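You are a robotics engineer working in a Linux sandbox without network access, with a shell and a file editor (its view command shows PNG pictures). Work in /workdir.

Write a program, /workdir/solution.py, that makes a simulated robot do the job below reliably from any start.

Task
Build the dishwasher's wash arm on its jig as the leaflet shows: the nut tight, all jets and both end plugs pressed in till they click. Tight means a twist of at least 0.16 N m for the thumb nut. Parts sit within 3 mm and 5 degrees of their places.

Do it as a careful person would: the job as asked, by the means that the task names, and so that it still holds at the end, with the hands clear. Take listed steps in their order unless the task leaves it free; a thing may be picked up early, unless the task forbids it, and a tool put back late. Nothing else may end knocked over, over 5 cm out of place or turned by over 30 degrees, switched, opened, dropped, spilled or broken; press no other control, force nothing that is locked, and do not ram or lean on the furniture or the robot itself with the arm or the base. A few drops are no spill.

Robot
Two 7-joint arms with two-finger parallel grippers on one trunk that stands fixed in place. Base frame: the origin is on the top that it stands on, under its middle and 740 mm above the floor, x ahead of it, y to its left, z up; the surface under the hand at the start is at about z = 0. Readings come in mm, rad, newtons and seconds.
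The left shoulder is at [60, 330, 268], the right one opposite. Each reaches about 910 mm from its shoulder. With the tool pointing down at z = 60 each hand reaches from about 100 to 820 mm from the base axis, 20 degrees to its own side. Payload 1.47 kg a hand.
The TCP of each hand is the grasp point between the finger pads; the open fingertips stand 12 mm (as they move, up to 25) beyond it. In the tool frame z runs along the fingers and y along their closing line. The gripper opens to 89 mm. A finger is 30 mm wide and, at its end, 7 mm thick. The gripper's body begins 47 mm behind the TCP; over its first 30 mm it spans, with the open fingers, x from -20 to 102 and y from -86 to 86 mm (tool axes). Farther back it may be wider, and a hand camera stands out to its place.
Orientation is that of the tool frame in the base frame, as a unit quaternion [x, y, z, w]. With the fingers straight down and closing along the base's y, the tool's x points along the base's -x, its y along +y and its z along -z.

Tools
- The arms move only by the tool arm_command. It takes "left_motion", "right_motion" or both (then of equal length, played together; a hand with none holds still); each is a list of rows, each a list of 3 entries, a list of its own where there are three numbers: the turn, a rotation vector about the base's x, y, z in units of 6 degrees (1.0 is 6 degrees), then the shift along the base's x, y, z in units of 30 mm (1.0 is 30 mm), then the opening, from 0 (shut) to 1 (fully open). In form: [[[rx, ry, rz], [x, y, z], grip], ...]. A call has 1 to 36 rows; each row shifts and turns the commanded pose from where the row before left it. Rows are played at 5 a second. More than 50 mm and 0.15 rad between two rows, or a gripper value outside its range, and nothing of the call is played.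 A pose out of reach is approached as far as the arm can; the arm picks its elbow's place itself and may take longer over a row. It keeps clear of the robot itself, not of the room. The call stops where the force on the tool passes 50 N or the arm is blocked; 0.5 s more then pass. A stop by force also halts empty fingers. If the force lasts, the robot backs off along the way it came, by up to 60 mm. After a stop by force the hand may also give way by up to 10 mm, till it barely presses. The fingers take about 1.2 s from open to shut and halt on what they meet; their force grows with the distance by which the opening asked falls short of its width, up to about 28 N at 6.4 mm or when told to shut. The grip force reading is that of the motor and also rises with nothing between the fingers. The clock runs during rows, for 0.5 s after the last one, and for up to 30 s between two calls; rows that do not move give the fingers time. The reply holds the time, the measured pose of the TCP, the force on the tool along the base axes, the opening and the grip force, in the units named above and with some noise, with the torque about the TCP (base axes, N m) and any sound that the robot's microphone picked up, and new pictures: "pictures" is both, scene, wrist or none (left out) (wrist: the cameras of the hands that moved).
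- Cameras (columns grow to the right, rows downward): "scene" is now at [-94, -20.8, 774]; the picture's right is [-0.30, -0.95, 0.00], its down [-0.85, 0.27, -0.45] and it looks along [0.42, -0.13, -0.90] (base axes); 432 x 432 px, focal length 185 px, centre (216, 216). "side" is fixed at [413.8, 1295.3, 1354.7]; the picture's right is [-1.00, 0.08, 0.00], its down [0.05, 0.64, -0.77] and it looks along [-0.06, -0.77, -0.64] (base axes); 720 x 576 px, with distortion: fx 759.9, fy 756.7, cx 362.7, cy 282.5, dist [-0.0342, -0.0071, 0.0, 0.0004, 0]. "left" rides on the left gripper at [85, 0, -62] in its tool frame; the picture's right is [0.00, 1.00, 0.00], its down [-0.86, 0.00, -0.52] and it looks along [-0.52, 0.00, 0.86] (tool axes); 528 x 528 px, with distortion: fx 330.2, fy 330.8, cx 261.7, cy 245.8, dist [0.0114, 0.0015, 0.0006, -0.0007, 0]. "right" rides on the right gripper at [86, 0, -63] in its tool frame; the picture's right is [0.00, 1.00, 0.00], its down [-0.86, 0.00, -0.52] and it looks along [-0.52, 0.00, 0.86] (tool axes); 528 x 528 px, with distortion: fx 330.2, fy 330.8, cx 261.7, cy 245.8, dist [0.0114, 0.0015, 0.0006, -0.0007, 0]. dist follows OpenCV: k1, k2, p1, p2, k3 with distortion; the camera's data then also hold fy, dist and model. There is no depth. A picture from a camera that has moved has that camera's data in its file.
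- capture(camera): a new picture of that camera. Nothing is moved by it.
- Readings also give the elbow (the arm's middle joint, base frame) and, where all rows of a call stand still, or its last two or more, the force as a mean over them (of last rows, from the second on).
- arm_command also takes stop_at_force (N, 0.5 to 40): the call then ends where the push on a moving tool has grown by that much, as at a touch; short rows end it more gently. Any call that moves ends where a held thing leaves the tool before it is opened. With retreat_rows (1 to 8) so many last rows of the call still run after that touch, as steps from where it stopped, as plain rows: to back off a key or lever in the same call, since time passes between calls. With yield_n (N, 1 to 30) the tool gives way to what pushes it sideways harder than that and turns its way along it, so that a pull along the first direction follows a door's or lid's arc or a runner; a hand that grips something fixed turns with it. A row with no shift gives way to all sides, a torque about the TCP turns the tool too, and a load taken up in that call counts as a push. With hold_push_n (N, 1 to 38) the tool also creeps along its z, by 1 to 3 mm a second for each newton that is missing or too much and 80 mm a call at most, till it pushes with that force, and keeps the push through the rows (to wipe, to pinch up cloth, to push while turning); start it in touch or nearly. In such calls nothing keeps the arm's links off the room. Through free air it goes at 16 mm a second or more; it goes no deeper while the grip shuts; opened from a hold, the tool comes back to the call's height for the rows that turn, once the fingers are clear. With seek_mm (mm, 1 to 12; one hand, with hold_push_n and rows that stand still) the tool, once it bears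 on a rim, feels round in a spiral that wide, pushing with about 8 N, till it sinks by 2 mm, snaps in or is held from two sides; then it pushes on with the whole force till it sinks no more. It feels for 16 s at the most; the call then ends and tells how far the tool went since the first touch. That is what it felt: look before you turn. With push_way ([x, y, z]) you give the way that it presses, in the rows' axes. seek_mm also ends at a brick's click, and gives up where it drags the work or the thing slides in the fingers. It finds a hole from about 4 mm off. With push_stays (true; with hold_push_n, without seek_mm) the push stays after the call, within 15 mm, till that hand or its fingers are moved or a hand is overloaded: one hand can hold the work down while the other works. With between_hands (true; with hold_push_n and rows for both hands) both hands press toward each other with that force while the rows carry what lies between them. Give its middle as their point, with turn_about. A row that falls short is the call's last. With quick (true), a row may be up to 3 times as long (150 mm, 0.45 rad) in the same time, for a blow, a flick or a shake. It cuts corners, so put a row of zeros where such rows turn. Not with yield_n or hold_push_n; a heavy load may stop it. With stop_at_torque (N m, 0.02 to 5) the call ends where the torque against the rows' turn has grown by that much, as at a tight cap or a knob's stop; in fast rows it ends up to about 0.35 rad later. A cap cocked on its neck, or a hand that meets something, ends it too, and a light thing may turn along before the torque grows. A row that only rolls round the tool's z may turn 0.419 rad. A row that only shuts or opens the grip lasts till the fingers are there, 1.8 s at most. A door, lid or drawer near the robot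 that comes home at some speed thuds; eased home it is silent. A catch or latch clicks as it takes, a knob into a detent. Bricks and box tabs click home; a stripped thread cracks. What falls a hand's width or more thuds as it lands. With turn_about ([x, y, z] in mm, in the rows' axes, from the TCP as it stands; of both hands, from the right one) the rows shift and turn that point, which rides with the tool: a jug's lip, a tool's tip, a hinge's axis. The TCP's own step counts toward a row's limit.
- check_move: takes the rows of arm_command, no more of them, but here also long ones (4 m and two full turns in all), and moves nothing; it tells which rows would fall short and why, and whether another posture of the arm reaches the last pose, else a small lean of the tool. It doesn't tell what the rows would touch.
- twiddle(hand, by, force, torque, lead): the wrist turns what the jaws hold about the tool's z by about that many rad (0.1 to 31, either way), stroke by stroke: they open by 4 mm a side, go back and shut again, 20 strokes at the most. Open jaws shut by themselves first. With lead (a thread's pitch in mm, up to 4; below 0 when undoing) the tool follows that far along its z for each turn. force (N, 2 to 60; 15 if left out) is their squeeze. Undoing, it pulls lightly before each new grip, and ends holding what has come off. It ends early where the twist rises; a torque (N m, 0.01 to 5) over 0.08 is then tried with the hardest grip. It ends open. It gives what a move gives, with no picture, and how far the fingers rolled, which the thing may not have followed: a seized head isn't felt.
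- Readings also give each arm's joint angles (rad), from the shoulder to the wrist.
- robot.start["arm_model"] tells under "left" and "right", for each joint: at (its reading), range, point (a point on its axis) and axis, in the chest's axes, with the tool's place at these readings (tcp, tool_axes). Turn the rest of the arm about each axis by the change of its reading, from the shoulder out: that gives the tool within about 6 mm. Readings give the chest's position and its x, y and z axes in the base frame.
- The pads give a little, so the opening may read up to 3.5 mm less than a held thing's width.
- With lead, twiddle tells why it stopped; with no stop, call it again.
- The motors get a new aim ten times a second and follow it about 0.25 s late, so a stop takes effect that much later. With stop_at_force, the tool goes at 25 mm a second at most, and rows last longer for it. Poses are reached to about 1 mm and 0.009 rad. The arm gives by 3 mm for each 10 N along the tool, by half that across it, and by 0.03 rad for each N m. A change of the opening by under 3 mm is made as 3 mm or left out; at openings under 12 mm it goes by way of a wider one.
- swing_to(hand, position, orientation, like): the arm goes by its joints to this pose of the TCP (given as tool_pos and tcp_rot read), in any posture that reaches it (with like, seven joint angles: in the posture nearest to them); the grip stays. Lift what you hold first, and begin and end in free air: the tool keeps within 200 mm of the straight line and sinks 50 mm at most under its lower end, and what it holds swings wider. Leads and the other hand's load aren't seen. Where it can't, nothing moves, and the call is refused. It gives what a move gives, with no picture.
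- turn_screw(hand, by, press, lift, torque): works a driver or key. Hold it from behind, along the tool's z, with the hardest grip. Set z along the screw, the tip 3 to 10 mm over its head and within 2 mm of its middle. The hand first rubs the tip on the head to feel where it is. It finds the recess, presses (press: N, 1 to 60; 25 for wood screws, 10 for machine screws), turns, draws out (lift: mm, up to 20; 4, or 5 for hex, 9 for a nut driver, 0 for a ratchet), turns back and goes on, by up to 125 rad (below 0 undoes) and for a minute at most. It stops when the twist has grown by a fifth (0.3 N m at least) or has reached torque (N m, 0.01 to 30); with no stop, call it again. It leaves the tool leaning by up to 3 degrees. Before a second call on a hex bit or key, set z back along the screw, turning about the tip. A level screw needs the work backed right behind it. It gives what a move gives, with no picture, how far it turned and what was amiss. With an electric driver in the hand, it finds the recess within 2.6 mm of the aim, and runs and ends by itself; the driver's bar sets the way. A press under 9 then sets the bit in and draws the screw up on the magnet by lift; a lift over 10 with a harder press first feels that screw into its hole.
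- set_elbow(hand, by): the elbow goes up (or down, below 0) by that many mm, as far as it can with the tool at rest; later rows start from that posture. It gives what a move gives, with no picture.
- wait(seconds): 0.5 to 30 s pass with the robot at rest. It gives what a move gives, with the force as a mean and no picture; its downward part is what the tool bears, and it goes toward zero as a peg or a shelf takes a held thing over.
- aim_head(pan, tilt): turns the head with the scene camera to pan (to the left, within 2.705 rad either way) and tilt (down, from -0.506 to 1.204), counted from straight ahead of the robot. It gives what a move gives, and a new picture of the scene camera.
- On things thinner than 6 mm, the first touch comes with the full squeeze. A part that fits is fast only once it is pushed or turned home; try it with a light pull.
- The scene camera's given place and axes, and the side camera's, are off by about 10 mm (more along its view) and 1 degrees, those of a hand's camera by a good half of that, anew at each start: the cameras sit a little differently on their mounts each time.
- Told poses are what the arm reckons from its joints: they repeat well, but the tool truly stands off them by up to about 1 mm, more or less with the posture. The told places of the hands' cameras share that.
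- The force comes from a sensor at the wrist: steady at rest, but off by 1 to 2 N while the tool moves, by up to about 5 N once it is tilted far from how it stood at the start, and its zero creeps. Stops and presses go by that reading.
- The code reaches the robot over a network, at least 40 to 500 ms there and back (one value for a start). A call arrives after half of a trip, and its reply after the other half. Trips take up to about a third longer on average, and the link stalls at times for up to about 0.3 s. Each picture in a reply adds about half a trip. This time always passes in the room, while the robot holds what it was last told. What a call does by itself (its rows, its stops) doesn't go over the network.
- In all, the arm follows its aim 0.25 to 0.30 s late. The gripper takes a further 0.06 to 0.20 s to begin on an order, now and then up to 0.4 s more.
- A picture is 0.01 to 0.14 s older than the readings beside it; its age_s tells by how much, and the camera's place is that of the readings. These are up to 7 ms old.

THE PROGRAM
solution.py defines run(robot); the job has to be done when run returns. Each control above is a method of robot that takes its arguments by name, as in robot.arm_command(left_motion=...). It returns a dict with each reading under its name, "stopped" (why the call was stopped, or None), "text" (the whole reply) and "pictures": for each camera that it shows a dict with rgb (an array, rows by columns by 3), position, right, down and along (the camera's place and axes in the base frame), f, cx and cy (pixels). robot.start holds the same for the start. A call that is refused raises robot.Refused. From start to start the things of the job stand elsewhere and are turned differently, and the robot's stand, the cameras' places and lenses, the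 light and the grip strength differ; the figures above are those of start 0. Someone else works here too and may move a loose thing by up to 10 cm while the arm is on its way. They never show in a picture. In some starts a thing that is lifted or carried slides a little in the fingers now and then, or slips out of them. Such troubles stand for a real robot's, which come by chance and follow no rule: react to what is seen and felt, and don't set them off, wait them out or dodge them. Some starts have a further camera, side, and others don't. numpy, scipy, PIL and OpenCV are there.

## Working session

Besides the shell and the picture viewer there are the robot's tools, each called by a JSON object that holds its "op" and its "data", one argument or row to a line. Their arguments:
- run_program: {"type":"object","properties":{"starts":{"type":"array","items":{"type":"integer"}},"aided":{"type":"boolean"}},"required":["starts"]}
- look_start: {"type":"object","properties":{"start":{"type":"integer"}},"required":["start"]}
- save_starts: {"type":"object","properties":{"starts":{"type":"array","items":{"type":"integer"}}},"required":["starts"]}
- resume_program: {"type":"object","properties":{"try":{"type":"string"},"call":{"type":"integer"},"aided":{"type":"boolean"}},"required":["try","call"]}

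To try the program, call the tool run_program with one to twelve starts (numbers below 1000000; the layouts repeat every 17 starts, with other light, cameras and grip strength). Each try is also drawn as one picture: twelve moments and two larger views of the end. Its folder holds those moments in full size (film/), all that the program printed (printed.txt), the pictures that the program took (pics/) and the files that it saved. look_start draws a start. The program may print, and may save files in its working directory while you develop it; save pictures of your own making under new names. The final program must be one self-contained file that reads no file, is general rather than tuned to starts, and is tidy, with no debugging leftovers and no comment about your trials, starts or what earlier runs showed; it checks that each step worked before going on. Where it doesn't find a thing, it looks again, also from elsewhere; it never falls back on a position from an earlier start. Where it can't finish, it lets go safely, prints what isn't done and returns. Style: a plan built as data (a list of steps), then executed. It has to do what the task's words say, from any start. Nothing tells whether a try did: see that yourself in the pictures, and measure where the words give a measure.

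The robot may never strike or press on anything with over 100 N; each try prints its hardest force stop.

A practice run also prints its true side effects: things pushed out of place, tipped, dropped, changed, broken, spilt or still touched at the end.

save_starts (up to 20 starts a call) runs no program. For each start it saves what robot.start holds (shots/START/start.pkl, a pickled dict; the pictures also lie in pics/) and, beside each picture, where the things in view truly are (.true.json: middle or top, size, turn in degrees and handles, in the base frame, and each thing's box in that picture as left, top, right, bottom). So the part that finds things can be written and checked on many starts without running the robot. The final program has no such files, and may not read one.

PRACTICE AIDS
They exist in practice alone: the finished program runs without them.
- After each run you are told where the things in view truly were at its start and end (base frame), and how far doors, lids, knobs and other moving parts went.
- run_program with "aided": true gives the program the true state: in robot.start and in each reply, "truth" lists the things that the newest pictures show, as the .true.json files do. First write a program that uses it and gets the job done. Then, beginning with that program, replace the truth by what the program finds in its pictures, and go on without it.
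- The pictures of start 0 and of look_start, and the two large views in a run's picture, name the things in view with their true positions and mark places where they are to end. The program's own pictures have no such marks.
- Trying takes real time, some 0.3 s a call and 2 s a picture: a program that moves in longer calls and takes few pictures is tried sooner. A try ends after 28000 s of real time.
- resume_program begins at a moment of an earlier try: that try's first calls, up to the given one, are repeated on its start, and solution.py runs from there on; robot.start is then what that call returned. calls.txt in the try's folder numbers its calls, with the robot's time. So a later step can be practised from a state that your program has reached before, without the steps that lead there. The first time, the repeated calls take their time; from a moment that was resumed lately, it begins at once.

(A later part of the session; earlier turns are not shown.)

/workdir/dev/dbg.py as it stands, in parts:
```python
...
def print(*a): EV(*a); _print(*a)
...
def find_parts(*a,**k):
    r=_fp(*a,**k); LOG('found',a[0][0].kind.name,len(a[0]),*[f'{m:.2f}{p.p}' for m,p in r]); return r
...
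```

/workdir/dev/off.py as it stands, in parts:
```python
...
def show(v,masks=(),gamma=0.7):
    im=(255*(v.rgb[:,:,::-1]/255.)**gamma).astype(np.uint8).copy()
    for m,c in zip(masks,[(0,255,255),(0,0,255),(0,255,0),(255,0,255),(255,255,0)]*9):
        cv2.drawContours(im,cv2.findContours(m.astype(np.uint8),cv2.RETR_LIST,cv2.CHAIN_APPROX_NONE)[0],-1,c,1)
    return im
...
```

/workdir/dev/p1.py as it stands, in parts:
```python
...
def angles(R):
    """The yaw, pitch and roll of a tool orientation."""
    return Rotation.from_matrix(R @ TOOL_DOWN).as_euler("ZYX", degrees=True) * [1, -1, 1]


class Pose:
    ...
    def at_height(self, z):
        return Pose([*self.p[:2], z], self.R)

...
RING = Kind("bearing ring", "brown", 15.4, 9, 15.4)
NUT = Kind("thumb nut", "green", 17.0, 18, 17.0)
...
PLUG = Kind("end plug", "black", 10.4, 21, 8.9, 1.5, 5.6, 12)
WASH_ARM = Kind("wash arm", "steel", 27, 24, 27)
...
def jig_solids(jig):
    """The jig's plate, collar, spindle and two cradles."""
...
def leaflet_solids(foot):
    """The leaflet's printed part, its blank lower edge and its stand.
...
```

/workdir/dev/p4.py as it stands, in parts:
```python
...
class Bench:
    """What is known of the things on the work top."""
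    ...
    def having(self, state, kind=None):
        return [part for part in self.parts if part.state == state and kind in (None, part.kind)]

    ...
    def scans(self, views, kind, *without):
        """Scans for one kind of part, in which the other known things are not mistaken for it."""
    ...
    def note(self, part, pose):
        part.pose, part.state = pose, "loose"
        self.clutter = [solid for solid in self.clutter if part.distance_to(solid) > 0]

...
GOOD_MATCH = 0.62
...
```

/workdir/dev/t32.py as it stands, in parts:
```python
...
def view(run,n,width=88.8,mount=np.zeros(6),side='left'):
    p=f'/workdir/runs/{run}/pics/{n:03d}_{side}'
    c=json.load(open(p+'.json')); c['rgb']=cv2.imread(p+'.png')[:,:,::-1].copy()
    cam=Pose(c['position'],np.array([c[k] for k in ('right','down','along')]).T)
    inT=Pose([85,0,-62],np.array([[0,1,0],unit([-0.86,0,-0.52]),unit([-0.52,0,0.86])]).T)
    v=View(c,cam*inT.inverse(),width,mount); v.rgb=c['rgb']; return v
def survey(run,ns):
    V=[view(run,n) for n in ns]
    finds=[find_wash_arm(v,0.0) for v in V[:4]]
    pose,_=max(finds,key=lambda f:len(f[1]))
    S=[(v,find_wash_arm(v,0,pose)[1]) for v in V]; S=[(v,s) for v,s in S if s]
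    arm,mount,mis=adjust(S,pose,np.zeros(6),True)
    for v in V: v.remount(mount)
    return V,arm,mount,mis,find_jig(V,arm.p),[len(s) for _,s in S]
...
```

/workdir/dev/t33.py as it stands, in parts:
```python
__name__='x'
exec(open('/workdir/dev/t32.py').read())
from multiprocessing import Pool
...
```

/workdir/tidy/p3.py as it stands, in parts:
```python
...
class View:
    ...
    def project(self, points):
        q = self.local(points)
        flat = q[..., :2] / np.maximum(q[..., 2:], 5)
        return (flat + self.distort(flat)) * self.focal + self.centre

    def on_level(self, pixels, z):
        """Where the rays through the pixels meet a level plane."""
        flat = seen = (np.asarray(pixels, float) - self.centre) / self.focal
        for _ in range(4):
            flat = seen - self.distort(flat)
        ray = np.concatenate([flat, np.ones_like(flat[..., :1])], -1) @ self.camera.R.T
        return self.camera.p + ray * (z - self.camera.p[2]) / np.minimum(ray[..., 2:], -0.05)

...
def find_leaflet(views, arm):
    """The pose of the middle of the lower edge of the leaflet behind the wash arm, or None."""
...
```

{"op": "run_program", "data": {
  "starts": [111,112,113,114,115,116,117,118,119,120,121,122]
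}}

```text
start 111: the program ran to its end; ended at 748 s after 407 calls; force stops 0; side effects: none; picture: runs/033_start111/film.png
truly, at the start (base frame, mm): wash arm middle [268.0, -238.0, 12.0], turned -81.0 degrees; bearing ring middle [416.0, 47.0, 5.0], turned -102.0 degrees; bearing ring middle [240.0, 2.0, 5.0], turned 35.0 degrees; blue jet middle [299.0, -468.0, 19.0], turned -90.0 degrees; blue jet middle [343.0, -512.0, 19.0], turned -90.0 degrees; blue jet middle [387.0, -468.0, 19.0], turned -90.0 degrees; blue jet middle [387.0, -512.0, 19.0], turned -90.0 degrees; blue jet middle [431.0, -468.0, 19.0], turned -90.0 degrees; blue jet middle [299.0, -512.0, 19.0], turned -90.0 degrees; orange jet middle [343.0, -468.0, 19.0], turned -90.0 degrees; orange jet middle [431.0, -512.0, 19.0], turned -90.0 degrees; end plug middle [400.0, -20.0, 10.0], turned -104.0 degrees; end plug middle [420.0, 160.0, 10.0], turned -25.0 degrees; thumb nut middle [649.0, 71.0, 9.0], turned -114.0 degrees; wash arm leaflet middle [581.0, -251.0, 133.0], turned -92.0 degrees
truly, at the end (base frame, mm): wash arm middle [380.0, -200.0, 51.0], turned -90.0 degrees; bearing ring middle [380.0, -200.0, 68.0], turned -102.0 degrees; bearing ring middle [380.0, -200.0, 35.0], turned 34.0 degrees; blue jet middle [380.0, -158.0, 66.0], turned 0.0 degrees; blue jet middle [380.0, -277.0, 66.0], turned -89.0 degrees; blue jet middle [380.0, -88.0, 66.0], turned -180.0 degrees; blue jet middle [380.0, -242.0, 66.0], turned -29.0 degrees; blue jet middle [380.0, -123.0, 66.0], turned -90.0 degrees; blue jet middle [380.0, -312.0, 66.0], turned -90.0 degrees; orange jet middle [379.0, -48.0, 66.0], turned -90.0 degrees; orange jet middle [380.0, -352.0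, 66.0], turned -90.0 degrees; end plug middle [379.0, -5.0, 51.0], turned -180.0 degrees; end plug middle [380.0, -394.0, 51.0], turned 1.0 degrees; thumb nut middle [380.0, -200.0, 82.0], turned -72.0 degrees; pan support middle [395.0, 300.0, 31.0], turned -70.0 degrees; spill ring middle [395.0, 459.0, 9.0], turned -90.0 degrees
The wash arm is built.

start 112: the program ran to its end; ended at 845 s after 470 calls; force stops 0; side effects: none; picture: runs/033_start112/film.png
truly, at the start (base frame, mm): wash arm middle [213.0, -230.0, 12.0], turned -93.0 degrees; bearing ring middle [170.0, 29.0, 5.0], turned -56.0 degrees; bearing ring middle [277.0, 16.0, 5.0], turned -149.0 degrees; blue jet middle [249.0, -468.0, 19.0], turned -90.0 degrees; blue jet middle [293.0, -512.0, 19.0], turned -90.0 degrees; blue jet middle [337.0, -468.0, 19.0], turned -90.0 degrees; blue jet middle [337.0, -512.0, 19.0], turned -90.0 degrees; blue jet middle [381.0, -468.0, 19.0], turned -90.0 degrees; blue jet middle [249.0, -512.0, 19.0], turned -90.0 degrees; orange jet middle [293.0, -468.0, 19.0], turned -90.0 degrees; orange jet middle [381.0, -512.0, 19.0], turned -90.0 degrees; end plug middle [426.0, 75.0, 10.0], turned -100.0 degrees; end plug middle [493.0, 64.0, 10.0], turned -92.0 degrees; thumb nut middle [233.0, 81.0, 9.0], turned 56.0 degrees; wash arm leaflet middle [539.0, -221.0, 133.0], turned -90.0 degrees
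truly, at the end (base frame, mm): wash arm middle [330.0, -199.0, 51.0], turned -90.0 degrees; bearing ring middle [330.0, -200.0, 68.0], turned -118.0 degrees; blue jet middle [330.0, -276.0, 66.0], turned -90.0 degrees; blue jet middle [330.0, -241.0, 66.0], turned -30.0 degrees; blue jet middle [330.0, -311.0, 66.0], turned -90.0 degrees; orange jet middle [330.0, -351.0, 66.0], turned -90.0 degrees; end plug middle [330.0, -394.0, 51.0], turned 0.0 degrees; thumb nut middle [330.0, -200.0, 82.0], turned 62.0 degrees; pan support middle [345.0, 300.0, 31.0], turned -70.0 degrees; spill ring middle [345.0, 459.0, 9.0], turned -90.0 degrees; wash arm leaflet middle [539.0, -221.0, 133.0], turned -90.0 degrees; small burner head middle [178.0, 390.0, 13.0], turned 75.0 degrees; large burner cap middle [178.0, 480.0, 8.0], turned -90.0 degrees
upper ring: the fingers missed the bearing ring
The wash arm is built.

start 113: the program ran to its end; ended at 689 s after 405 calls; force stops 0; side effects: none; picture: runs/033_start113/film.png
truly, at the start (base frame, mm): wash arm middle [213.0, -233.0, 12.0], turned 101.0 degrees; bearing ring middle [294.0, 113.0, 5.0], turned -178.0 degrees; bearing ring middle [426.0, -50.0, 5.0], turned -24.0 degrees; blue jet middle [299.0, -518.0, 19.0], turned -90.0 degrees; blue jet middle [343.0, -562.0, 19.0], turned -90.0 degrees; blue jet middle [387.0, -518.0, 19.0], turned -90.0 degrees; blue jet middle [387.0, -562.0, 19.0], turned -90.0 degrees; blue jet middle [431.0, -518.0, 19.0], turned -90.0 degrees; blue jet middle [299.0, -562.0, 19.0], turned -90.0 degrees; orange jet middle [343.0, -518.0, 19.0], turned -90.0 degrees; orange jet middle [431.0, -562.0, 19.0], turned -90.0 degrees; end plug middle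 [315.0, -55.0, 10.0], turned -126.0 degrees; end plug middle [456.0, 116.0, 10.0], turned -89.0 degrees; thumb nut middle [465.0, -123.0, 9.0], turned 168.0 degrees; wash arm leaflet middle [607.0, -223.0, 133.0], turned -90.0 degrees; pan support middle [395.0, 250.0, 31.0], turned -70.0 degrees
truly, at the end (base frame, mm): wash arm middle [380.0, -249.0, 51.0], turned 90.0 degrees; bearing ring middle [380.0, -250.0, 68.0], turned -178.0 degrees; bearing ring middle [380.0, -250.0, 35.0], turned -24.0 degrees; blue jet middle [380.0, -207.0, 66.0], turned 0.0 degrees; blue jet middle [380.0, -326.0, 66.0], turned -90.0 degrees; blue jet middle [379.0, -137.0, 66.0], turned 180.0 degrees; blue jet middle [380.0, -291.0, 66.0], turned -29.0 degrees; blue jet middle [380.0, -172.0, 66.0], turned -90.0 degrees; blue jet middle [381.0, -361.0, 66.0], turned -90.0 degrees; orange jet middle [379.0, -97.0, 66.0], turned -89.0 degrees; orange jet middle [381.0, -401.0, 66.0], turned -90.0 degrees; end plug middle [379.0, -55.0, 51.0], turned -180.0 degrees; end plug middle [381.0, -444.0, 51.0], turned 0.0 degrees; thumb nut middle [380.0, -250.0, 82.0], turned -130.0 degrees; spill ring middle [395.0, 409.0, 9.0], turned -90.0 degrees; pan support middle [395.0, 250.0, 31.0], turned -70.0 degrees
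The wash arm is built.

start 114: the program ran to its end; ended at 657 s after 392 calls; force stops 0; side effects: none; picture: runs/033_start114/film.png
truly, at the start (base frame, mm): wash arm middle [246.0, -266.0, 12.0], turned 101.0 degrees; bearing ring middle [73.0, -106.0, 5.0], turned 88.0 degrees; bearing ring middle [436.0, 1.0, 5.0], turned 66.0 degrees; blue jet middle [299.0, -518.0, 19.0], turned -90.0 degrees; blue jet middle [343.0, -562.0, 19.0], turned -90.0 degrees; blue jet middle [387.0, -518.0, 19.0], turned -90.0 degrees; blue jet middle [387.0, -562.0, 19.0], turned -90.0 degrees; blue jet middle [431.0, -518.0, 19.0], turned -90.0 degrees; blue jet middle [299.0, -562.0, 19.0], turned -90.0 degrees; orange jet middle [343.0, -518.0, 19.0], turned -90.0 degrees; orange jet middle [431.0, -562.0, 19.0], turned -90.0 degrees; end plug middle [363.0, -42.0, 10.0], turned -123.0 degrees; end plug middle [460.0, 86.0, 10.0], turned -86.0 degrees; thumb nut middle [451.0, -122.0, 9.0], turned -125.0 degrees; wash arm leaflet middle [604.0, -248.0, 133.0], turned -86.0 degrees
truly, at the end (base frame, mm): wash arm middle [380.0, -249.0, 51.0], turned 90.0 degrees; bearing ring middle [380.0, -249.0, 68.0], turned 88.0 degrees; bearing ring middle [380.0, -250.0, 35.0], turned 65.0 degrees; blue jet middle [380.0, -207.0, 66.0], turned 0.0 degrees; blue jet middle [380.0, -326.0, 66.0], turned -90.0 degrees; blue jet middle [380.0, -137.0, 66.0], turned -179.0 degrees; blue jet middle [380.0, -291.0, 66.0], turned -30.0 degrees; blue jet middle [380.0, -172.0, 66.0], turned -89.0 degrees; blue jet middle [380.0, -361.0, 66.0], turned -90.0 degrees; orange jet middle [380.0, -97.0, 66.0], turned -90.0 degrees; orange jet middle [380.0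, -401.0, 66.0], turned -90.0 degrees; end plug middle [380.0, -55.0, 51.0], turned 180.0 degrees; end plug middle [380.0, -444.0, 51.0], turned 0.0 degrees; thumb nut middle [380.0, -250.0, 82.0], turned -42.0 degrees; spill ring middle [395.0, 409.0, 9.0], turned -90.0 degrees; pan support middle [395.0, 250.0, 31.0], turned -70.0 degrees
The wash arm is built.

start 115: the program ran to its end; ended at 851 s after 426 calls; force stops 0; side effects: none; picture: runs/033_start115/film.png
truly, at the start (base frame, mm): wash arm middle [230.0, -235.0, 12.0], turned -95.0 degrees; bearing ring middle [115.0, -83.0, 5.0], turned -78.0 degrees; bearing ring middle [484.0, 146.0, 5.0], turned 172.0 degrees; blue jet middle [249.0, -468.0, 19.0], turned -90.0 degrees; blue jet middle [293.0, -512.0, 19.0], turned -90.0 degrees; blue jet middle [337.0, -468.0, 19.0], turned -90.0 degrees; blue jet middle [337.0, -512.0, 19.0], turned -90.0 degrees; blue jet middle [381.0, -468.0, 19.0], turned -90.0 degrees; blue jet middle [249.0, -512.0, 19.0], turned -90.0 degrees; orange jet middle [293.0, -468.0, 19.0], turned -90.0 degrees; orange jet middle [381.0, -512.0, 19.0], turned -90.0 degrees; end plug middle [499.0, -30.0, 10.0], turned -104.0 degrees; end plug middle [444.0, 32.0, 10.0], turned -98.0 degrees; thumb nut middle [292.0, 54.0, 9.0], turned 67.0 degrees; wash arm leaflet middle [567.0, -296.0, 133.0], turned -92.0 degrees; pan support middle [345.0, 300.0, 31.0], turned -70.0 degrees
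truly, at the end (base frame, mm): wash arm middle [330.0, -199.0, 51.0], turned -90.0 degrees; bearing ring middle [330.0, -200.0, 35.0], turned -78.0 degrees; bearing ring middle [330.0, -200.0, 68.0], turned 171.0 degrees; blue jet middle [330.0, -157.0, 66.0], turned 0.0 degrees; blue jet middle [330.0, -276.0, 66.0], turned -90.0 degrees; blue jet middle [331.0, -87.0, 66.0], turned -180.0 degrees; blue jet middle [330.0, -241.0, 66.0], turned -30.0 degrees; blue jet middle [330.0, -122.0, 66.0], turned -90.0 degrees; blue jet middle [330.0, -311.0, 66.0], turned -90.0 degrees; orange jet middle [331.0, -47.0, 66.0], turned -91.0 degrees; orange jet middle [329.0, -351.0, 66.0], turned -90.0 degrees; end plug middle [331.0, -5.0, 51.0], turned 179.0 degrees; end plug middle [329.0, -394.0, 51.0], turned -1.0 degrees; thumb nut middle [330.0, -200.0, 82.0], turned 76.0 degrees; wash arm leaflet middle [567.0, -296.0, 133.0], turned -92.0 degrees; pan support middle [345.0, 300.0, 31.0], turned -70.0 degrees
The wash arm is built.

start 116: the program ran to its end; ended at 959 s after 522 calls; force stops 0; side effects: none; picture: runs/033_start116/film.png
truly, at the start (base frame, mm): wash arm middle [229.0, -254.0, 12.0], turned -91.0 degrees; bearing ring middle [366.0, -13.0, 5.0], turned -20.0 degrees; bearing ring middle [338.0, -65.0, 5.0], turned 87.0 degrees; blue jet middle [299.0, -518.0, 19.0], turned -90.0 degrees; blue jet middle [343.0, -562.0, 19.0], turned -90.0 degrees; blue jet middle [387.0, -518.0, 19.0], turned -90.0 degrees; blue jet middle [387.0, -562.0, 19.0], turned -90.0 degrees; blue jet middle [431.0, -518.0, 19.0], turned -90.0 degrees; blue jet middle [299.0, -562.0, 19.0], turned -90.0 degrees; orange jet middle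 [343.0, -518.0, 19.0], turned -90.0 degrees; orange jet middle [431.0, -562.0, 19.0], turned -90.0 degrees; end plug middle [447.0, 14.0, 10.0], turned -120.0 degrees; end plug middle [451.0, 114.0, 10.0], turned -32.0 degrees; thumb nut middle [459.0, -69.0, 9.0], turned 44.0 degrees; wash arm leaflet middle [625.0, -209.0, 133.0], turned -91.0 degrees
truly, at the end (base frame, mm): wash arm middle [380.0, -249.0, 51.0], turned -90.0 degrees; bearing ring middle [380.0, -250.0, 35.0], turned -18.0 degrees; bearing ring middle [380.0, -250.0, 68.0], turned 89.0 degrees; blue jet middle [380.0, -326.0, 66.0], turned -89.0 degrees; blue jet middle [380.0, -291.0, 66.0], turned -30.0 degrees; blue jet middle [380.0, -361.0, 66.0], turned -90.0 degrees; orange jet middle [380.0, -401.0, 66.0], turned -89.0 degrees; end plug middle [379.0, -55.0, 51.0], turned -180.0 degrees; end plug middle [381.0, -444.0, 51.0], turned 0.0 degrees; thumb nut middle [380.0, -250.0, 82.0], turned 97.0 degrees; spill ring middle [395.0, 409.0, 9.0], turned -90.0 degrees; pan support middle [395.0, 250.0, 31.0], turned -70.0 degrees; large burner cap middle [228.0, 430.0, 8.0], turned -90.0 degrees; small burner head middle [228.0, 340.0, 13.0], turned 75.0 degrees; wash arm leaflet middle [625.0, -209.0, 133.0], turned -91.0 degrees
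The wash arm is built.

start 117: the program ran to its end; ended at 718 s after 442 calls; force stops 0; side effects: none; picture: runs/033_start117/film.png
truly, at the start (base frame, mm): wash arm middle [293.0, -286.0, 12.0], turned -91.0 degrees; bearing ring middle [278.0, 25.0, 5.0], turned 158.0 degrees; bearing ring middle [183.0, -164.0, 5.0], turned 33.0 degrees; blue jet middle [299.0, -518.0, 19.0], turned -90.0 degrees; blue jet middle [343.0, -562.0, 19.0], turned -90.0 degrees; blue jet middle [387.0, -518.0, 19.0], turned -90.0 degrees; blue jet middle [387.0, -562.0, 19.0], turned -90.0 degrees; blue jet middle [431.0, -518.0, 19.0], turned -90.0 degrees; blue jet middle [299.0, -562.0, 19.0], turned -90.0 degrees; orange jet middle [343.0, -518.0, 19.0], turned -90.0 degrees; orange jet middle [431.0, -562.0, 19.0], turned -90.0 degrees; end plug middle [381.0, -75.0, 10.0], turned -94.0 degrees; end plug middle [481.0, 66.0, 10.0], turned -64.0 degrees; thumb nut middle [284.0, 118.0, 9.0], turned -151.0 degrees; wash arm leaflet middle [604.0, -187.0, 133.0], turned -91.0 degrees; pan support middle [395.0, 250.0, 31.0], turned -70.0 degrees
truly, at the end (base frame, mm): wash arm middle [380.0, -249.0, 51.0], turned -90.0 degrees; bearing ring middle [380.0, -250.0, 68.0], turned -175.0 degrees; bearing ring middle [380.0, -250.0, 35.0], turned 17.0 degrees; blue jet middle [380.0, -207.0, 66.0], turned 1.0 degrees; blue jet middle [380.0, -326.0, 66.0], turned -89.0 degrees; blue jet middle [379.0, -137.0, 66.0], turned -179.0 degrees; blue jet middle [380.0, -291.0, 66.0], turned -29.0 degrees; blue jet middle [380.0, -172.0, 66.0], turned -90.0 degrees; blue jet middle [381.0, -361.0, 66.0], turned -90.0 degrees; orange jet middle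 [379.0, -97.0, 66.0], turned -89.0 degrees; orange jet middle [381.0, -401.0, 66.0], turned -90.0 degrees; end plug middle [379.0, -55.0, 51.0], turned -180.0 degrees; end plug middle [381.0, -444.0, 51.0], turned 0.0 degrees; thumb nut middle [380.0, -250.0, 82.0], turned -142.0 degrees; spill ring middle [395.0, 409.0, 9.0], turned -90.0 degrees; pan support middle [395.0, 250.0, 31.0], turned -70.0 degrees
upper ring: the fingers missed the bearing ring
The wash arm is built.

start 118: the program ran to its end; ended at 920 s after 440 calls; force stops 0; side effects: none; picture: runs/033_start118/film.png
truly, at the start (base frame, mm): wash arm middle [197.0, -238.0, 12.0], turned -86.0 degrees; bearing ring middle [186.0, 4.0, 5.0], turned 135.0 degrees; bearing ring middle [470.0, 119.0, 5.0], turned -171.0 degrees; blue jet middle [249.0, -468.0, 19.0], turned -90.0 degrees; blue jet middle [293.0, -512.0, 19.0], turned -90.0 degrees; blue jet middle [337.0, -468.0, 19.0], turned -90.0 degrees; blue jet middle [337.0, -512.0, 19.0], turned -90.0 degrees; blue jet middle [381.0, -468.0, 19.0], turned -90.0 degrees; blue jet middle [249.0, -512.0, 19.0], turned -90.0 degrees; orange jet middle [293.0, -468.0, 19.0], turned -90.0 degrees; orange jet middle [381.0, -512.0, 19.0], turned -90.0 degrees; end plug middle [423.0, 63.0, 10.0], turned -116.0 degrees; end plug middle [399.0, 126.0, 10.0], turned -40.0 degrees; thumb nut middle [238.0, 109.0, 9.0], turned 130.0 degrees; wash arm leaflet middle [533.0, -208.0, 133.0], turned -84.0 degrees
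truly, at the end (base frame, mm): wash arm middle [330.0, -199.0, 51.0], turned -90.0 degrees; bearing ring middle [330.0, -200.0, 68.0], turned 102.0 degrees; blue jet middle [329.0, -276.0, 66.0], turned -91.0 degrees; blue jet middle [329.0, -311.0, 66.0], turned -72.0 degrees; orange jet middle [329.0, -351.0, 66.0], turned -90.0 degrees; end plug middle [331.0, -5.0, 51.0], turned 179.0 degrees; end plug middle [329.0, -395.0, 51.0], turned -1.0 degrees; thumb nut middle [330.0, -200.0, 82.0], turned 139.0 degrees; pan support middle [345.0, 300.0, 31.0], turned -70.0 degrees; spill ring middle [345.0, 459.0, 9.0], turned -90.0 degrees; wash arm leaflet middle [533.0, -208.0, 133.0], turned -84.0 degrees; small burner head middle [178.0, 390.0, 13.0], turned 75.0 degrees; large burner cap middle [178.0, 480.0, 8.0], turned -90.0 degrees
upper ring: the fingers missed the bearing ring
The wash arm is built.

start 119: the program ran to its end; ended at 727 s after 421 calls; force stops 0; side effects: none; picture: runs/033_start119/film.png
truly, at the start (base frame, mm): wash arm middle [241.0, -221.0, 12.0], turned -88.0 degrees; bearing ring middle [242.0, 63.0, 5.0], turned 36.0 degrees; bearing ring middle [147.0, 42.0, 5.0], turned -150.0 degrees; blue jet middle [249.0, -468.0, 19.0], turned -90.0 degrees; blue jet middle [293.0, -512.0, 19.0], turned -90.0 degrees; blue jet middle [337.0, -468.0, 19.0], turned -90.0 degrees; blue jet middle [337.0, -512.0, 19.0], turned -90.0 degrees; blue jet middle [381.0, -468.0, 19.0], turned -90.0 degrees; blue jet middle [249.0, -512.0, 19.0], turned -90.0 degrees; orange jet middle [293.0, -468.0, 19.0], turned -90.0 degrees; orange jet middle [381.0, -512.0, 19.0], turned -90.0 degrees; end plug middle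 [447.0, 33.0, 10.0], turned -94.0 degrees; end plug middle [495.0, 150.0, 10.0], turned -85.0 degrees; thumb nut middle [434.0, -157.0, 9.0], turned -172.0 degrees; wash arm leaflet middle [582.0, -138.0, 133.0], turned -90.0 degrees; pan support middle [345.0, 300.0, 31.0], turned -70.0 degrees
truly, at the end (base frame, mm): wash arm middle [330.0, -199.0, 51.0], turned -90.0 degrees; bearing ring middle [330.0, -200.0, 35.0], turned 36.0 degrees; bearing ring middle [330.0, -199.0, 68.0], turned -134.0 degrees; blue jet middle [330.0, -157.0, 66.0], turned 0.0 degrees; blue jet middle [330.0, -276.0, 66.0], turned -90.0 degrees; blue jet middle [330.0, -87.0, 66.0], turned 179.0 degrees; blue jet middle [330.0, -241.0, 66.0], turned -30.0 degrees; blue jet middle [330.0, -122.0, 66.0], turned -90.0 degrees; blue jet middle [330.0, -311.0, 66.0], turned -90.0 degrees; orange jet middle [329.0, -47.0, 66.0], turned -90.0 degrees; orange jet middle [330.0, -351.0, 66.0], turned -90.0 degrees; end plug middle [329.0, -5.0, 51.0], turned -180.0 degrees; end plug middle [330.0, -394.0, 51.0], turned 0.0 degrees; thumb nut middle [330.0, -200.0, 82.0], turned -170.0 degrees; pan support middle [345.0, 300.0, 31.0], turned -70.0 degrees; spill ring middle [345.0, 459.0, 9.0], turned -90.0 degrees
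The wash arm is built.

start 120: the program ran to its end; ended at 1001 s after 767 calls; force stops 13, the hardest at 56 N; side effects: none; picture: runs/033_start120/film.png
truly, at the start (base frame, mm): wash arm middle [214.0, -205.0, 12.0], turned -74.0 degrees; bearing ring middle [288.0, 26.0, 5.0], turned -147.0 degrees; bearing ring middle [105.0, 27.0, 5.0], turned -138.0 degrees; blue jet middle [299.0, -468.0, 19.0], turned -90.0 degrees; blue jet middle [343.0, -512.0, 19.0], turned -90.0 degrees; blue jet middle [387.0, -468.0, 19.0], turned -90.0 degrees; blue jet middle [387.0, -512.0, 19.0], turned -90.0 degrees; blue jet middle [431.0, -468.0, 19.0], turned -90.0 degrees; blue jet middle [299.0, -512.0, 19.0], turned -90.0 degrees; orange jet middle [343.0, -468.0, 19.0], turned -90.0 degrees; orange jet middle [431.0, -512.0, 19.0], turned -90.0 degrees; end plug middle [439.0, 21.0, 10.0], turned -114.0 degrees; end plug middle [470.0, 100.0, 10.0], turned -95.0 degrees; thumb nut middle [463.0, -62.0, 9.0], turned 79.0 degrees; wash arm leaflet middle [614.0, -91.0, 133.0], turned -87.0 degrees; pan support middle [395.0, 300.0, 31.0], turned -70.0 degrees
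truly, at the end (base frame, mm): wash arm middle [380.0, -200.0, 51.0], turned -90.0 degrees; bearing ring middle [380.0, -200.0, 68.0], turned 128.0 degrees; blue jet middle [380.0, -158.0, 66.0], turned 179.0 degrees; blue jet middle [379.0, -277.0, 66.0], turned -90.0 degrees; blue jet middle [380.0, -88.0, 66.0], turned 180.0 degrees; blue jet middle [380.0, -242.0, 66.0], turned -31.0 degrees; blue jet middle [380.0, -123.0, 66.0], turned -46.0 degrees; blue jet middle [379.0, -312.0, 66.0], turned -90.0 degrees; orange jet middle [380.0, -48.0, 66.0], turned -91.0 degrees; orange jet middle [379.0, -352.0, 66.0], turned -90.0 degrees; end plug middle [439.0, 21.0, 10.0], turned -114.0 degrees; end plug middle [381.0, -6.0, 51.0], turned 179.0 degrees; thumb nut middle [380.0, -200.0, 82.0], turned 147.0 degrees; pan support middle [395.0, 300.0, 31.0], turned -70.0 degrees; spill ring middle [395.0, 459.0, 9.0], turned -90.0 degrees; small burner head middle [228.0, 390.0, 13.0], turned 75.0 degrees
 limit at 50 N (the readings are from after the stop); the commanded pose is now the measured one
end plug at -190 mm: the right hand was stopped: stopped in row 7 (right hand): the force on the tool passed its limit at 56 N (the readings are from after the stop); the commanded pose is now the measured one
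end plug at -190 mm: the right hand was stopped: stopped in row 33 (right hand): the force on the tool passed its limit at 50 N (the readings are from after the stop); the commanded pose is now the measured one
end plug at -190 mm: the right hand was stopped: stopped in row 6 (right hand): the force on the tool passed its limit at 50 N (the readings are from after the stop); the commanded pose is now the measured one
end plug at -190 mm: the right hand was stopped: stopped in row 36 (right hand): the force on the tool passed its limit at 50 N (the readings are from after the stop); the commanded pose is now the measured one
end plug at -190 mm: the right hand was stopped: stopped in row 34 (right hand): the force on the tool passed its limit at 50 N (the readings are from after the stop); the commanded pose is now the measured one
end plug at -190 mm: the right hand was stopped: stopped in row 6 (right hand): the force on the tool passed its limit at 50 N (the readings are from after the stop); the commanded pose is now the measured one
end plug at -190 mm: the right hand was stopped: stopped in row 36 (right hand): the force on the tool passed its limit at 50 N (the readings are from after the stop); the commanded pose is now the measured one
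end plug at -190 mm: the right hand was stopped: stopped in row 34 (right hand): the force on the tool passed its limit at 50 N (the readings are from after the stop); the commanded pose is now the measured one
end plug at -190 mm: the right hand was stopped: stopped in row 34 (right hand): the force on the tool passed its limit at 50 N (the readings are from after the stop); the commanded pose is now the measured one
end plug at -190 mm: the right hand was stopped: stopped in row 34 (right hand): the force on the tool passed its limit at 50 N (the readings are from after the stop); the commanded pose is now the measured one
end plug at -190 mm: the end plug is not where it was
end plug at -190 mm: the right hand was stopped: stopped in row 10 (right hand): the force on the tool passed its limit at 50 N (the readings are from after the stop); the commanded pose is now the measured one
Not done: end plug at -190 mm

start 121: the program ran to its end; ended at 746 s after 411 calls; force stops 0; side effects: none; picture: runs/033_start121/film.png
truly, at the start (base frame, mm): wash arm middle [206.0, -242.0, 12.0], turned 85.0 degrees; bearing ring middle [394.0, 52.0, 5.0], turned 98.0 degrees; bearing ring middle [214.0, 38.0, 5.0], turned -173.0 degrees; blue jet middle [299.0, -518.0, 19.0], turned -90.0 degrees; blue jet middle [343.0, -562.0, 19.0], turned -90.0 degrees; blue jet middle [387.0, -518.0, 19.0], turned -90.0 degrees; blue jet middle [387.0, -562.0, 19.0], turned -90.0 degrees; blue jet middle [431.0, -518.0, 19.0], turned -90.0 degrees; blue jet middle [299.0, -562.0, 19.0], turned -90.0 degrees; orange jet middle [343.0, -518.0, 19.0], turned -90.0 degrees; orange jet middle [431.0, -562.0, 19.0], turned -90.0 degrees; end plug middle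 [535.0, -31.0, 10.0], turned -146.0 degrees; end plug middle [445.0, 15.0, 10.0], turned -99.0 degrees; thumb nut middle [292.0, -71.0, 9.0], turned -148.0 degrees; wash arm leaflet middle [586.0, -311.0, 133.0], turned -92.0 degrees
truly, at the end (base frame, mm): wash arm middle [380.0, -249.0, 51.0], turned 90.0 degrees; bearing ring middle [380.0, -250.0, 68.0], turned -171.0 degrees; blue jet middle [380.0, -207.0, 66.0], turned -1.0 degrees; blue jet middle [380.0, -326.0, 66.0], turned -90.0 degrees; blue jet middle [379.0, -137.0, 66.0], turned 179.0 degrees; blue jet middle [380.0, -291.0, 66.0], turned -30.0 degrees; blue jet middle [379.0, -172.0, 66.0], turned -90.0 degrees; blue jet middle [380.0, -361.0, 66.0], turned -90.0 degrees; orange jet middle [379.0, -97.0, 66.0], turned -89.0 degrees; orange jet middle [380.0, -401.0, 66.0], turned -90.0 degrees; end plug middle [379.0, -55.0, 51.0], turned 180.0 degrees; end plug middle [380.0, -444.0, 51.0], turned 0.0 degrees; thumb nut middle [380.0, -250.0, 82.0], turned -173.0 degrees; spill ring middle [395.0, 409.0, 9.0], turned -90.0 degrees; wash arm leaflet middle [586.0, -311.0, 133.0], turned -92.0 degrees; pan support middle [395.0, 250.0, 31.0], turned -70.0 degrees
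The wash arm is built.

start 122: the program ran to its end; ended at 921 s after 583 calls; force stops 0; side effects: none; picture: runs/033_start122/film.png
truly, at the start (base frame, mm): wash arm middle [185.0, -208.0, 12.0], turned -92.0 degrees; bearing ring middle [384.0, -34.0, 5.0], turned -64.0 degrees; bearing ring middle [195.0, 75.0, 5.0], turned -50.0 degrees; blue jet middle [249.0, -468.0, 19.0], turned -90.0 degrees; blue jet middle [293.0, -512.0, 19.0], turned -90.0 degrees; blue jet middle [337.0, -468.0, 19.0], turned -90.0 degrees; blue jet middle [337.0, -512.0, 19.0], turned -90.0 degrees; blue jet middle [381.0, -468.0, 19.0], turned -90.0 degrees; blue jet middle [249.0, -512.0, 19.0], turned -90.0 degrees; orange jet middle [293.0, -468.0, 19.0], turned -90.0 degrees; orange jet middle [381.0, -512.0, 19.0], turned -90.0 degrees; end plug middle [273.0, -52.0, 10.0], turned -88.0 degrees; end plug middle [346.0, 171.0, 10.0], turned -48.0 degrees; thumb nut middle [481.0, 129.0, 9.0], turned -20.0 degrees; wash arm leaflet middle [545.0, -186.0, 133.0], turned -87.0 degrees
truly, at the end (base frame, mm): wash arm middle [330.0, -199.0, 51.0], turned -90.0 degrees; bearing ring middle [330.0, -200.0, 35.0], turned -19.0 degrees; bearing ring middle [330.0, -200.0, 68.0], turned -53.0 degrees; blue jet middle [330.0, -157.0, 66.0], turned 1.0 degrees; blue jet middle [331.0, -276.0, 66.0], turned -90.0 degrees; blue jet middle [329.0, -87.0, 66.0], turned -180.0 degrees; blue jet middle [330.0, -241.0, 66.0], turned 107.0 degrees; blue jet middle [329.0, -122.0, 66.0], turned -109.0 degrees; blue jet middle [331.0, -311.0, 66.0], turned -90.0 degrees; orange jet middle [329.0, -47.0, 66.0], turned -89.0 degrees; orange jet middle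 [331.0, -351.0, 66.0], turned -90.0 degrees; end plug middle [329.0, -5.0, 51.0], turned -180.0 degrees; end plug middle [331.0, -395.0, 51.0], turned 0.0 degrees; thumb nut middle [330.0, -200.0, 82.0], turned -7.0 degrees; pan support middle [345.0, 300.0, 31.0], turned -70.0 degrees; spill ring middle [345.0, 459.0, 9.0], turned -90.0 degrees
blue jet at -42 mm: the blue jet slipped out
The wash arm is built.
```

```bash
cd /workdir; cut -c1-130 runs/033_start120/printed.txt | head -8; ls runs/033_start120/pics | grep png | tail -32 | tr '\n' ' '; ls runs/033_start120/film; awk '$1>=372 && $1<=450' runs/033_start120/calls.txt | tr '\n' ';'
```

```text
end plug at -190 mm: the end plug is not where it was
end plug at -190 mm: the right hand was stopped: stopped in row 10 (right hand): the force on the tool passed its limit at 50 N (t
end plug at -190 mm: the right hand was stopped: stopped in row 6 (right hand): the force on the tool passed its limit at 50 N (th
end plug at -190 mm: the right hand was stopped: stopped in row 7 (right hand): the force on the tool passed its limit at 56 N (th
end plug at -190 mm: the right hand was stopped: stopped in row 33 (right hand): the force on the tool passed its limit at 50 N (t
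end plug at -190 mm: the right hand was stopped: stopped in row 6 (right hand): the force on the tool passed its limit at 50 N (th
end plug at -190 mm: the right hand was stopped: stopped in row 36 (right hand): the force on the tool passed its limit at 50 N (t
end plug at -190 mm: the right hand was stopped: stopped in row 34 (right hand): the force on the tool passed its limit at 50 N (t
121_left.png 142_left.png 151_right.png 157_right.png 161_right.png 165_right.png 170_right.png 176_right.png 179_right.png 184_right.png 188_right.png 194_right.png 220_right.png 249_right.png 278_right.png 302_right.png 326_right.png 351_right.png 372_right.png 394_right.png 421_right.png 426_right.png 431_right.png 435_right.png 438_right.png 442_right.png 450_right.png 454_right.png 782_right.png 792_right.png 800_right.png 808_right.png 00_0s.png
01_24s.png
02_55s.png
03_91s.png
04_115s.png
05_151s.png
06_327s.png
07_407s.png
08_501s.png
09_692s.png
10_854s.png
11_1001s.png
372 665.4 s arm_command;373 666.3 s arm_command;374 667.4 s arm_command;375 669.5 s arm_command;376 670.8 s arm_command;377 673.1 s check_move;378 673.3 s check_move;379 673.5 s check_move;380 677.0 s arm_command;381 679.0 s swing_to;382 679.1 s capture;383 680.6 s arm_command;384 681.7 s arm_command;385 681.9 s check_move;386 687.4 s arm_command;387 687.5 s capture;388 687.9 s check_move;389 692.4 s arm_command;390 694.4 s swing_to;391 694.5 s capture;392 694.9 s check_move;393 699.4 s arm_command;394 701.2 s swing_to;395 701.4 s capture;396 701.7 s check_move;397 704.8 s arm_command;398 705.0 s capture;399 705.3 s check_move;400 708.2 s arm_command;401 709.5 s swing_to;402 709.6 s capture;403 710.0 s check_move;404 711.9 s arm_command;405 713.6 s arm_command;406 715.2 s swing_to;407 716.9 s arm_command;408 718.2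 s swing_to;409 719.3 s arm_command;410 719.4 s capture;411 719.9 s check_move;412 721.6 s arm_command;413 724.7 s arm_command;414 724.9 s capture;415 728.6 s check_move;416 728.7 s check_move;417 728.9 s check_move;418 732.3 s arm_command;419 734.5 s arm_command;420 735.9 s arm_command;421 737.0 s arm_command;422 740.1 s check_move;423 740.2 s check_move;424 740.4 s check_move;425 742.3 s arm_command;426 744.0 s arm_command;427 745.5 s arm_command;428 746.6 s arm_command;429 749.7 s check_move;430 749.8 s check_move;431 750.0 s check_move;432 754.5 s arm_command;433 756.2 s arm_command;434 757.9 s swing_to;435 759.9 s arm_command;436 761.4 s arm_command;437 762.9 s arm_command;438 764.3 s arm_command;439 767.7 s check_move;440 767.8 s check_move;441 768.0 s check_move;442 768.2 s check_move;443 768.8 s check_move;444 768.9 s check_move;445 769.1 s check_move;446 769.4 s check_move;447 769.6 s check_move;448 769.8 s check_move;449 770.0 s check_move;450 777.8 s arm_command;
```

View /workdir/runs/033_start120/film.png

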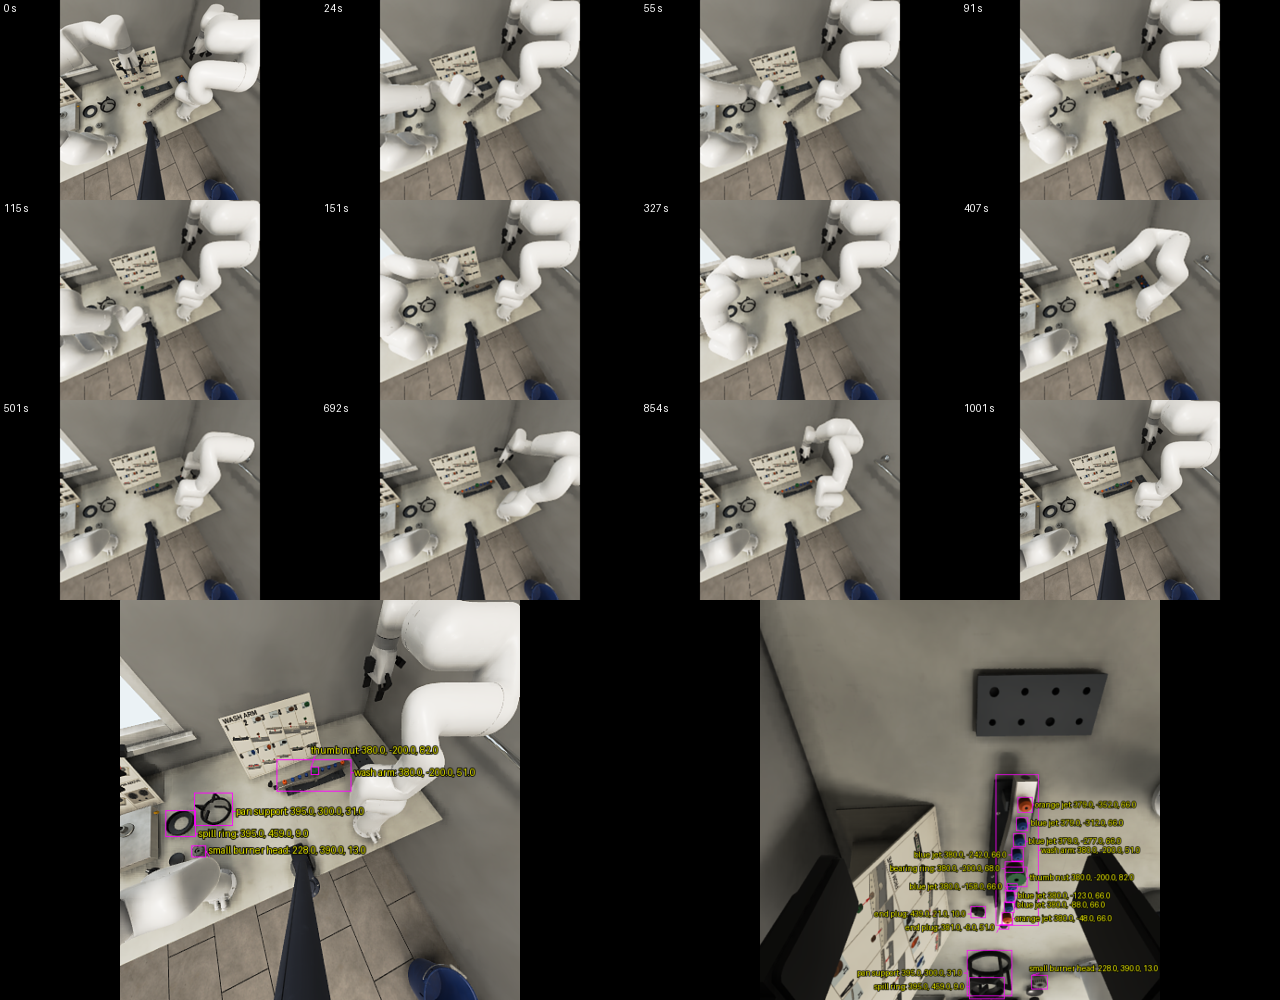

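```bash
cd /workdir && cat > dev/t34.py <<'EOF'
__name__='x'
exec(open('/workdir/dev/t32.py').read())
run='033_start120'; T=[]
for n in (394,421,426,431,435,438,442,450,454,782,792,800):
    v=view(run,n,side='right'); print(n,v.tool.p,angles(v.tool.R).round(),'aim',v.on_level(v.centre,10))
    t=cv2.resize(v.rgb[:,:,::-1],(300,300),interpolation=cv2.INTER_AREA).copy(); cv2.putText(t,str(n),(4,16),0,0.6,(0,255,255),2); T.append(t)
cv2.imwrite('v/a.png',np.vstack([np.hstack(T[i:i+4]) for i in (0,4,8)]))
ns=[int(p.split('/')[-1][:3]) for p in sorted(glob.glob(f'runs/{run}/pics/*_left.png'))][1:10]
V,arm,mount,mis,jig,cnt=survey(run,ns)
b=Bench([RING,WASH_ARM,RING,NUT,PLUG,PLUG]); b.note(b.arm,arm.at_height(0)); b.leaflet=leaflet_solids(find_leaflet(V,arm)); b.jig=jig.at_height(0); b.jig_solids=jig_solids(b.jig)
print('leaflet',find_leaflet(V,arm).p)
for kind in (RING,NUT,PLUG):
    F=find_parts(b.scans(V,kind),b.levels); print(kind.name,[(round(float(m),2),p.p.round(),p.stance) for m,p in F])
    for part,(m,p) in zip(b.having('lost',kind),F):
        if m>GOOD_MATCH+0.1: b.note(part,p)
EOF
python3 dev/t34.py
```

```text
394 [453.93  99.91 120.3 ] [-5.  0.  0.] aim [473.65  98.84  10.  ]
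421 [ 457.94 -441.8   120.11] [-131.    0.   -0.] aim [ 445.13 -455.94   10.  ]
426 [ 445.19 -469.82  208.81] [101. -18.  -0.] aim [ 444.46 -465.     10.  ]
431 [ 448.2  -459.48  209.22] [-139.  -18.    0.] aim [ 445.81 -463.34   10.  ]
435 [ 419.25 -507.63  208.42] [ 95. -18.  -1.] aim [ 420.54 -503.01   10.  ]
438 [ 504.8  -484.6   156.14] [161.   5.  -0.] aim [ 450.72 -465.77   10.  ]
442 [ 424.81 -495.78  208.81] [-145.  -18.    0.] aim [ 421.82 -498.8    10.  ]
450 [ 423.48 -295.92  207.84] [127. -18.  -0.] aim [ 421.08 -292.21   10.  ]
454 [ 387.8  -496.47  156.76] [31.  5. -0.] aim [ 436.97 -467.35   10.  ]
782 [ 662.37 -400.72   71.51] [-134.  -62.   -0.] aim [ 720.45 -340.26   10.  ]
792 [ 423.36 -295.54  208.58] [126. -18.   0.] aim [ 420.1  -292.11   10.  ]
800 [ 421.11 -283.32  208.2 ] [-114.  -18.   -0.] aim [ 418.15 -287.14   10.  ]
leaflet [516.34 -96.68   0.  ]
bearing ring [(0.94, array([287.,  26.,   0.]), 0), (0.91, array([104.,  28.,   0.]), 0)]
thumb nut [(0.9, array([462., -61.,   0.]), 0)]
end plug [(0.84, array([473.,  99.,  10.]), 90), (0.84, array([442.,  19.,  10.]), 90), (0.75, array([ 444., -448.,   10.]), 90)]
```

View /workdir/v/a.png

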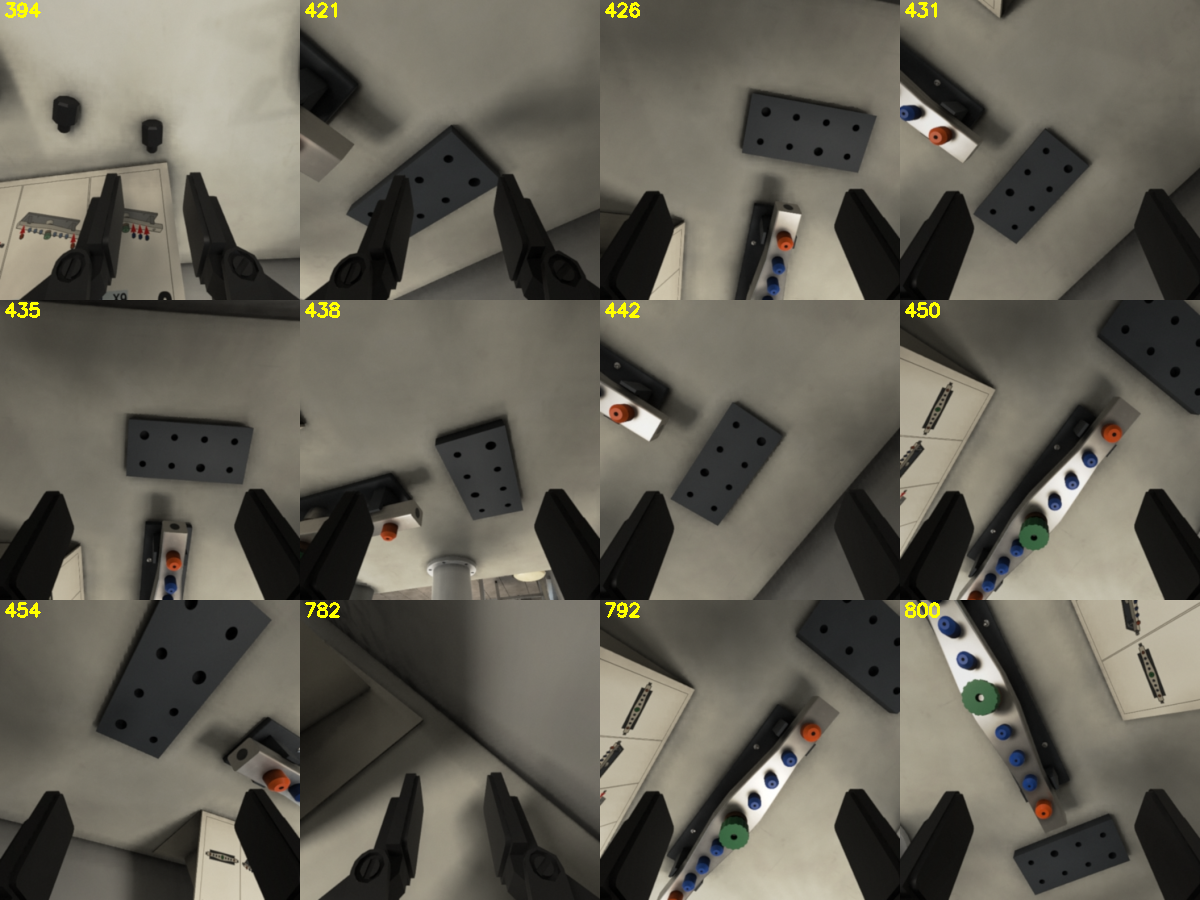

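```bash
cd /workdir; cat > dev/t35.py <<'EOF'
__name__='x'
exec(open('/workdir/dev/t32.py').read())
run='033_start120'
print([p.split('/')[-1][:3] for p in sorted(glob.glob(f'runs/{run}/pics/*_left.png'))])
T=[]
for run,n,side,jig in (('033_start120',782,'right',(380,-200)),('033_start120',454,'right',(380,-200)),('033_start112',None,'left',(330,-200))):
    if n is None: n=int(sorted(glob.glob(f'runs/{run}/pics/*_left.png'))[4].split('/')[-1][:3])
    v=view(run,n,side=side); im=show(v,gamma=0.55)
    for dx,c in ((340,(0,255,0)),(380,(0,255,255)),(420,(0,0,255))):
        P=np.array([[jig[0]+dx,y,0] for y in range(-700,700,10)],float); P=P[v.local(P)[:,2]>30]
        for u in v.project(P): cv2.circle(im,tuple(map(int,u)),1,c,-1)
    T.append(im)
cv2.imwrite('v/a.png',np.hstack(T))
EOF
python3 dev/t35.py
```

```text
['000', '009', '012', '016', '020', '026', '032', '035', '039', '042', '048', '066', '072', '088', '094', '114', '121', '142']
```

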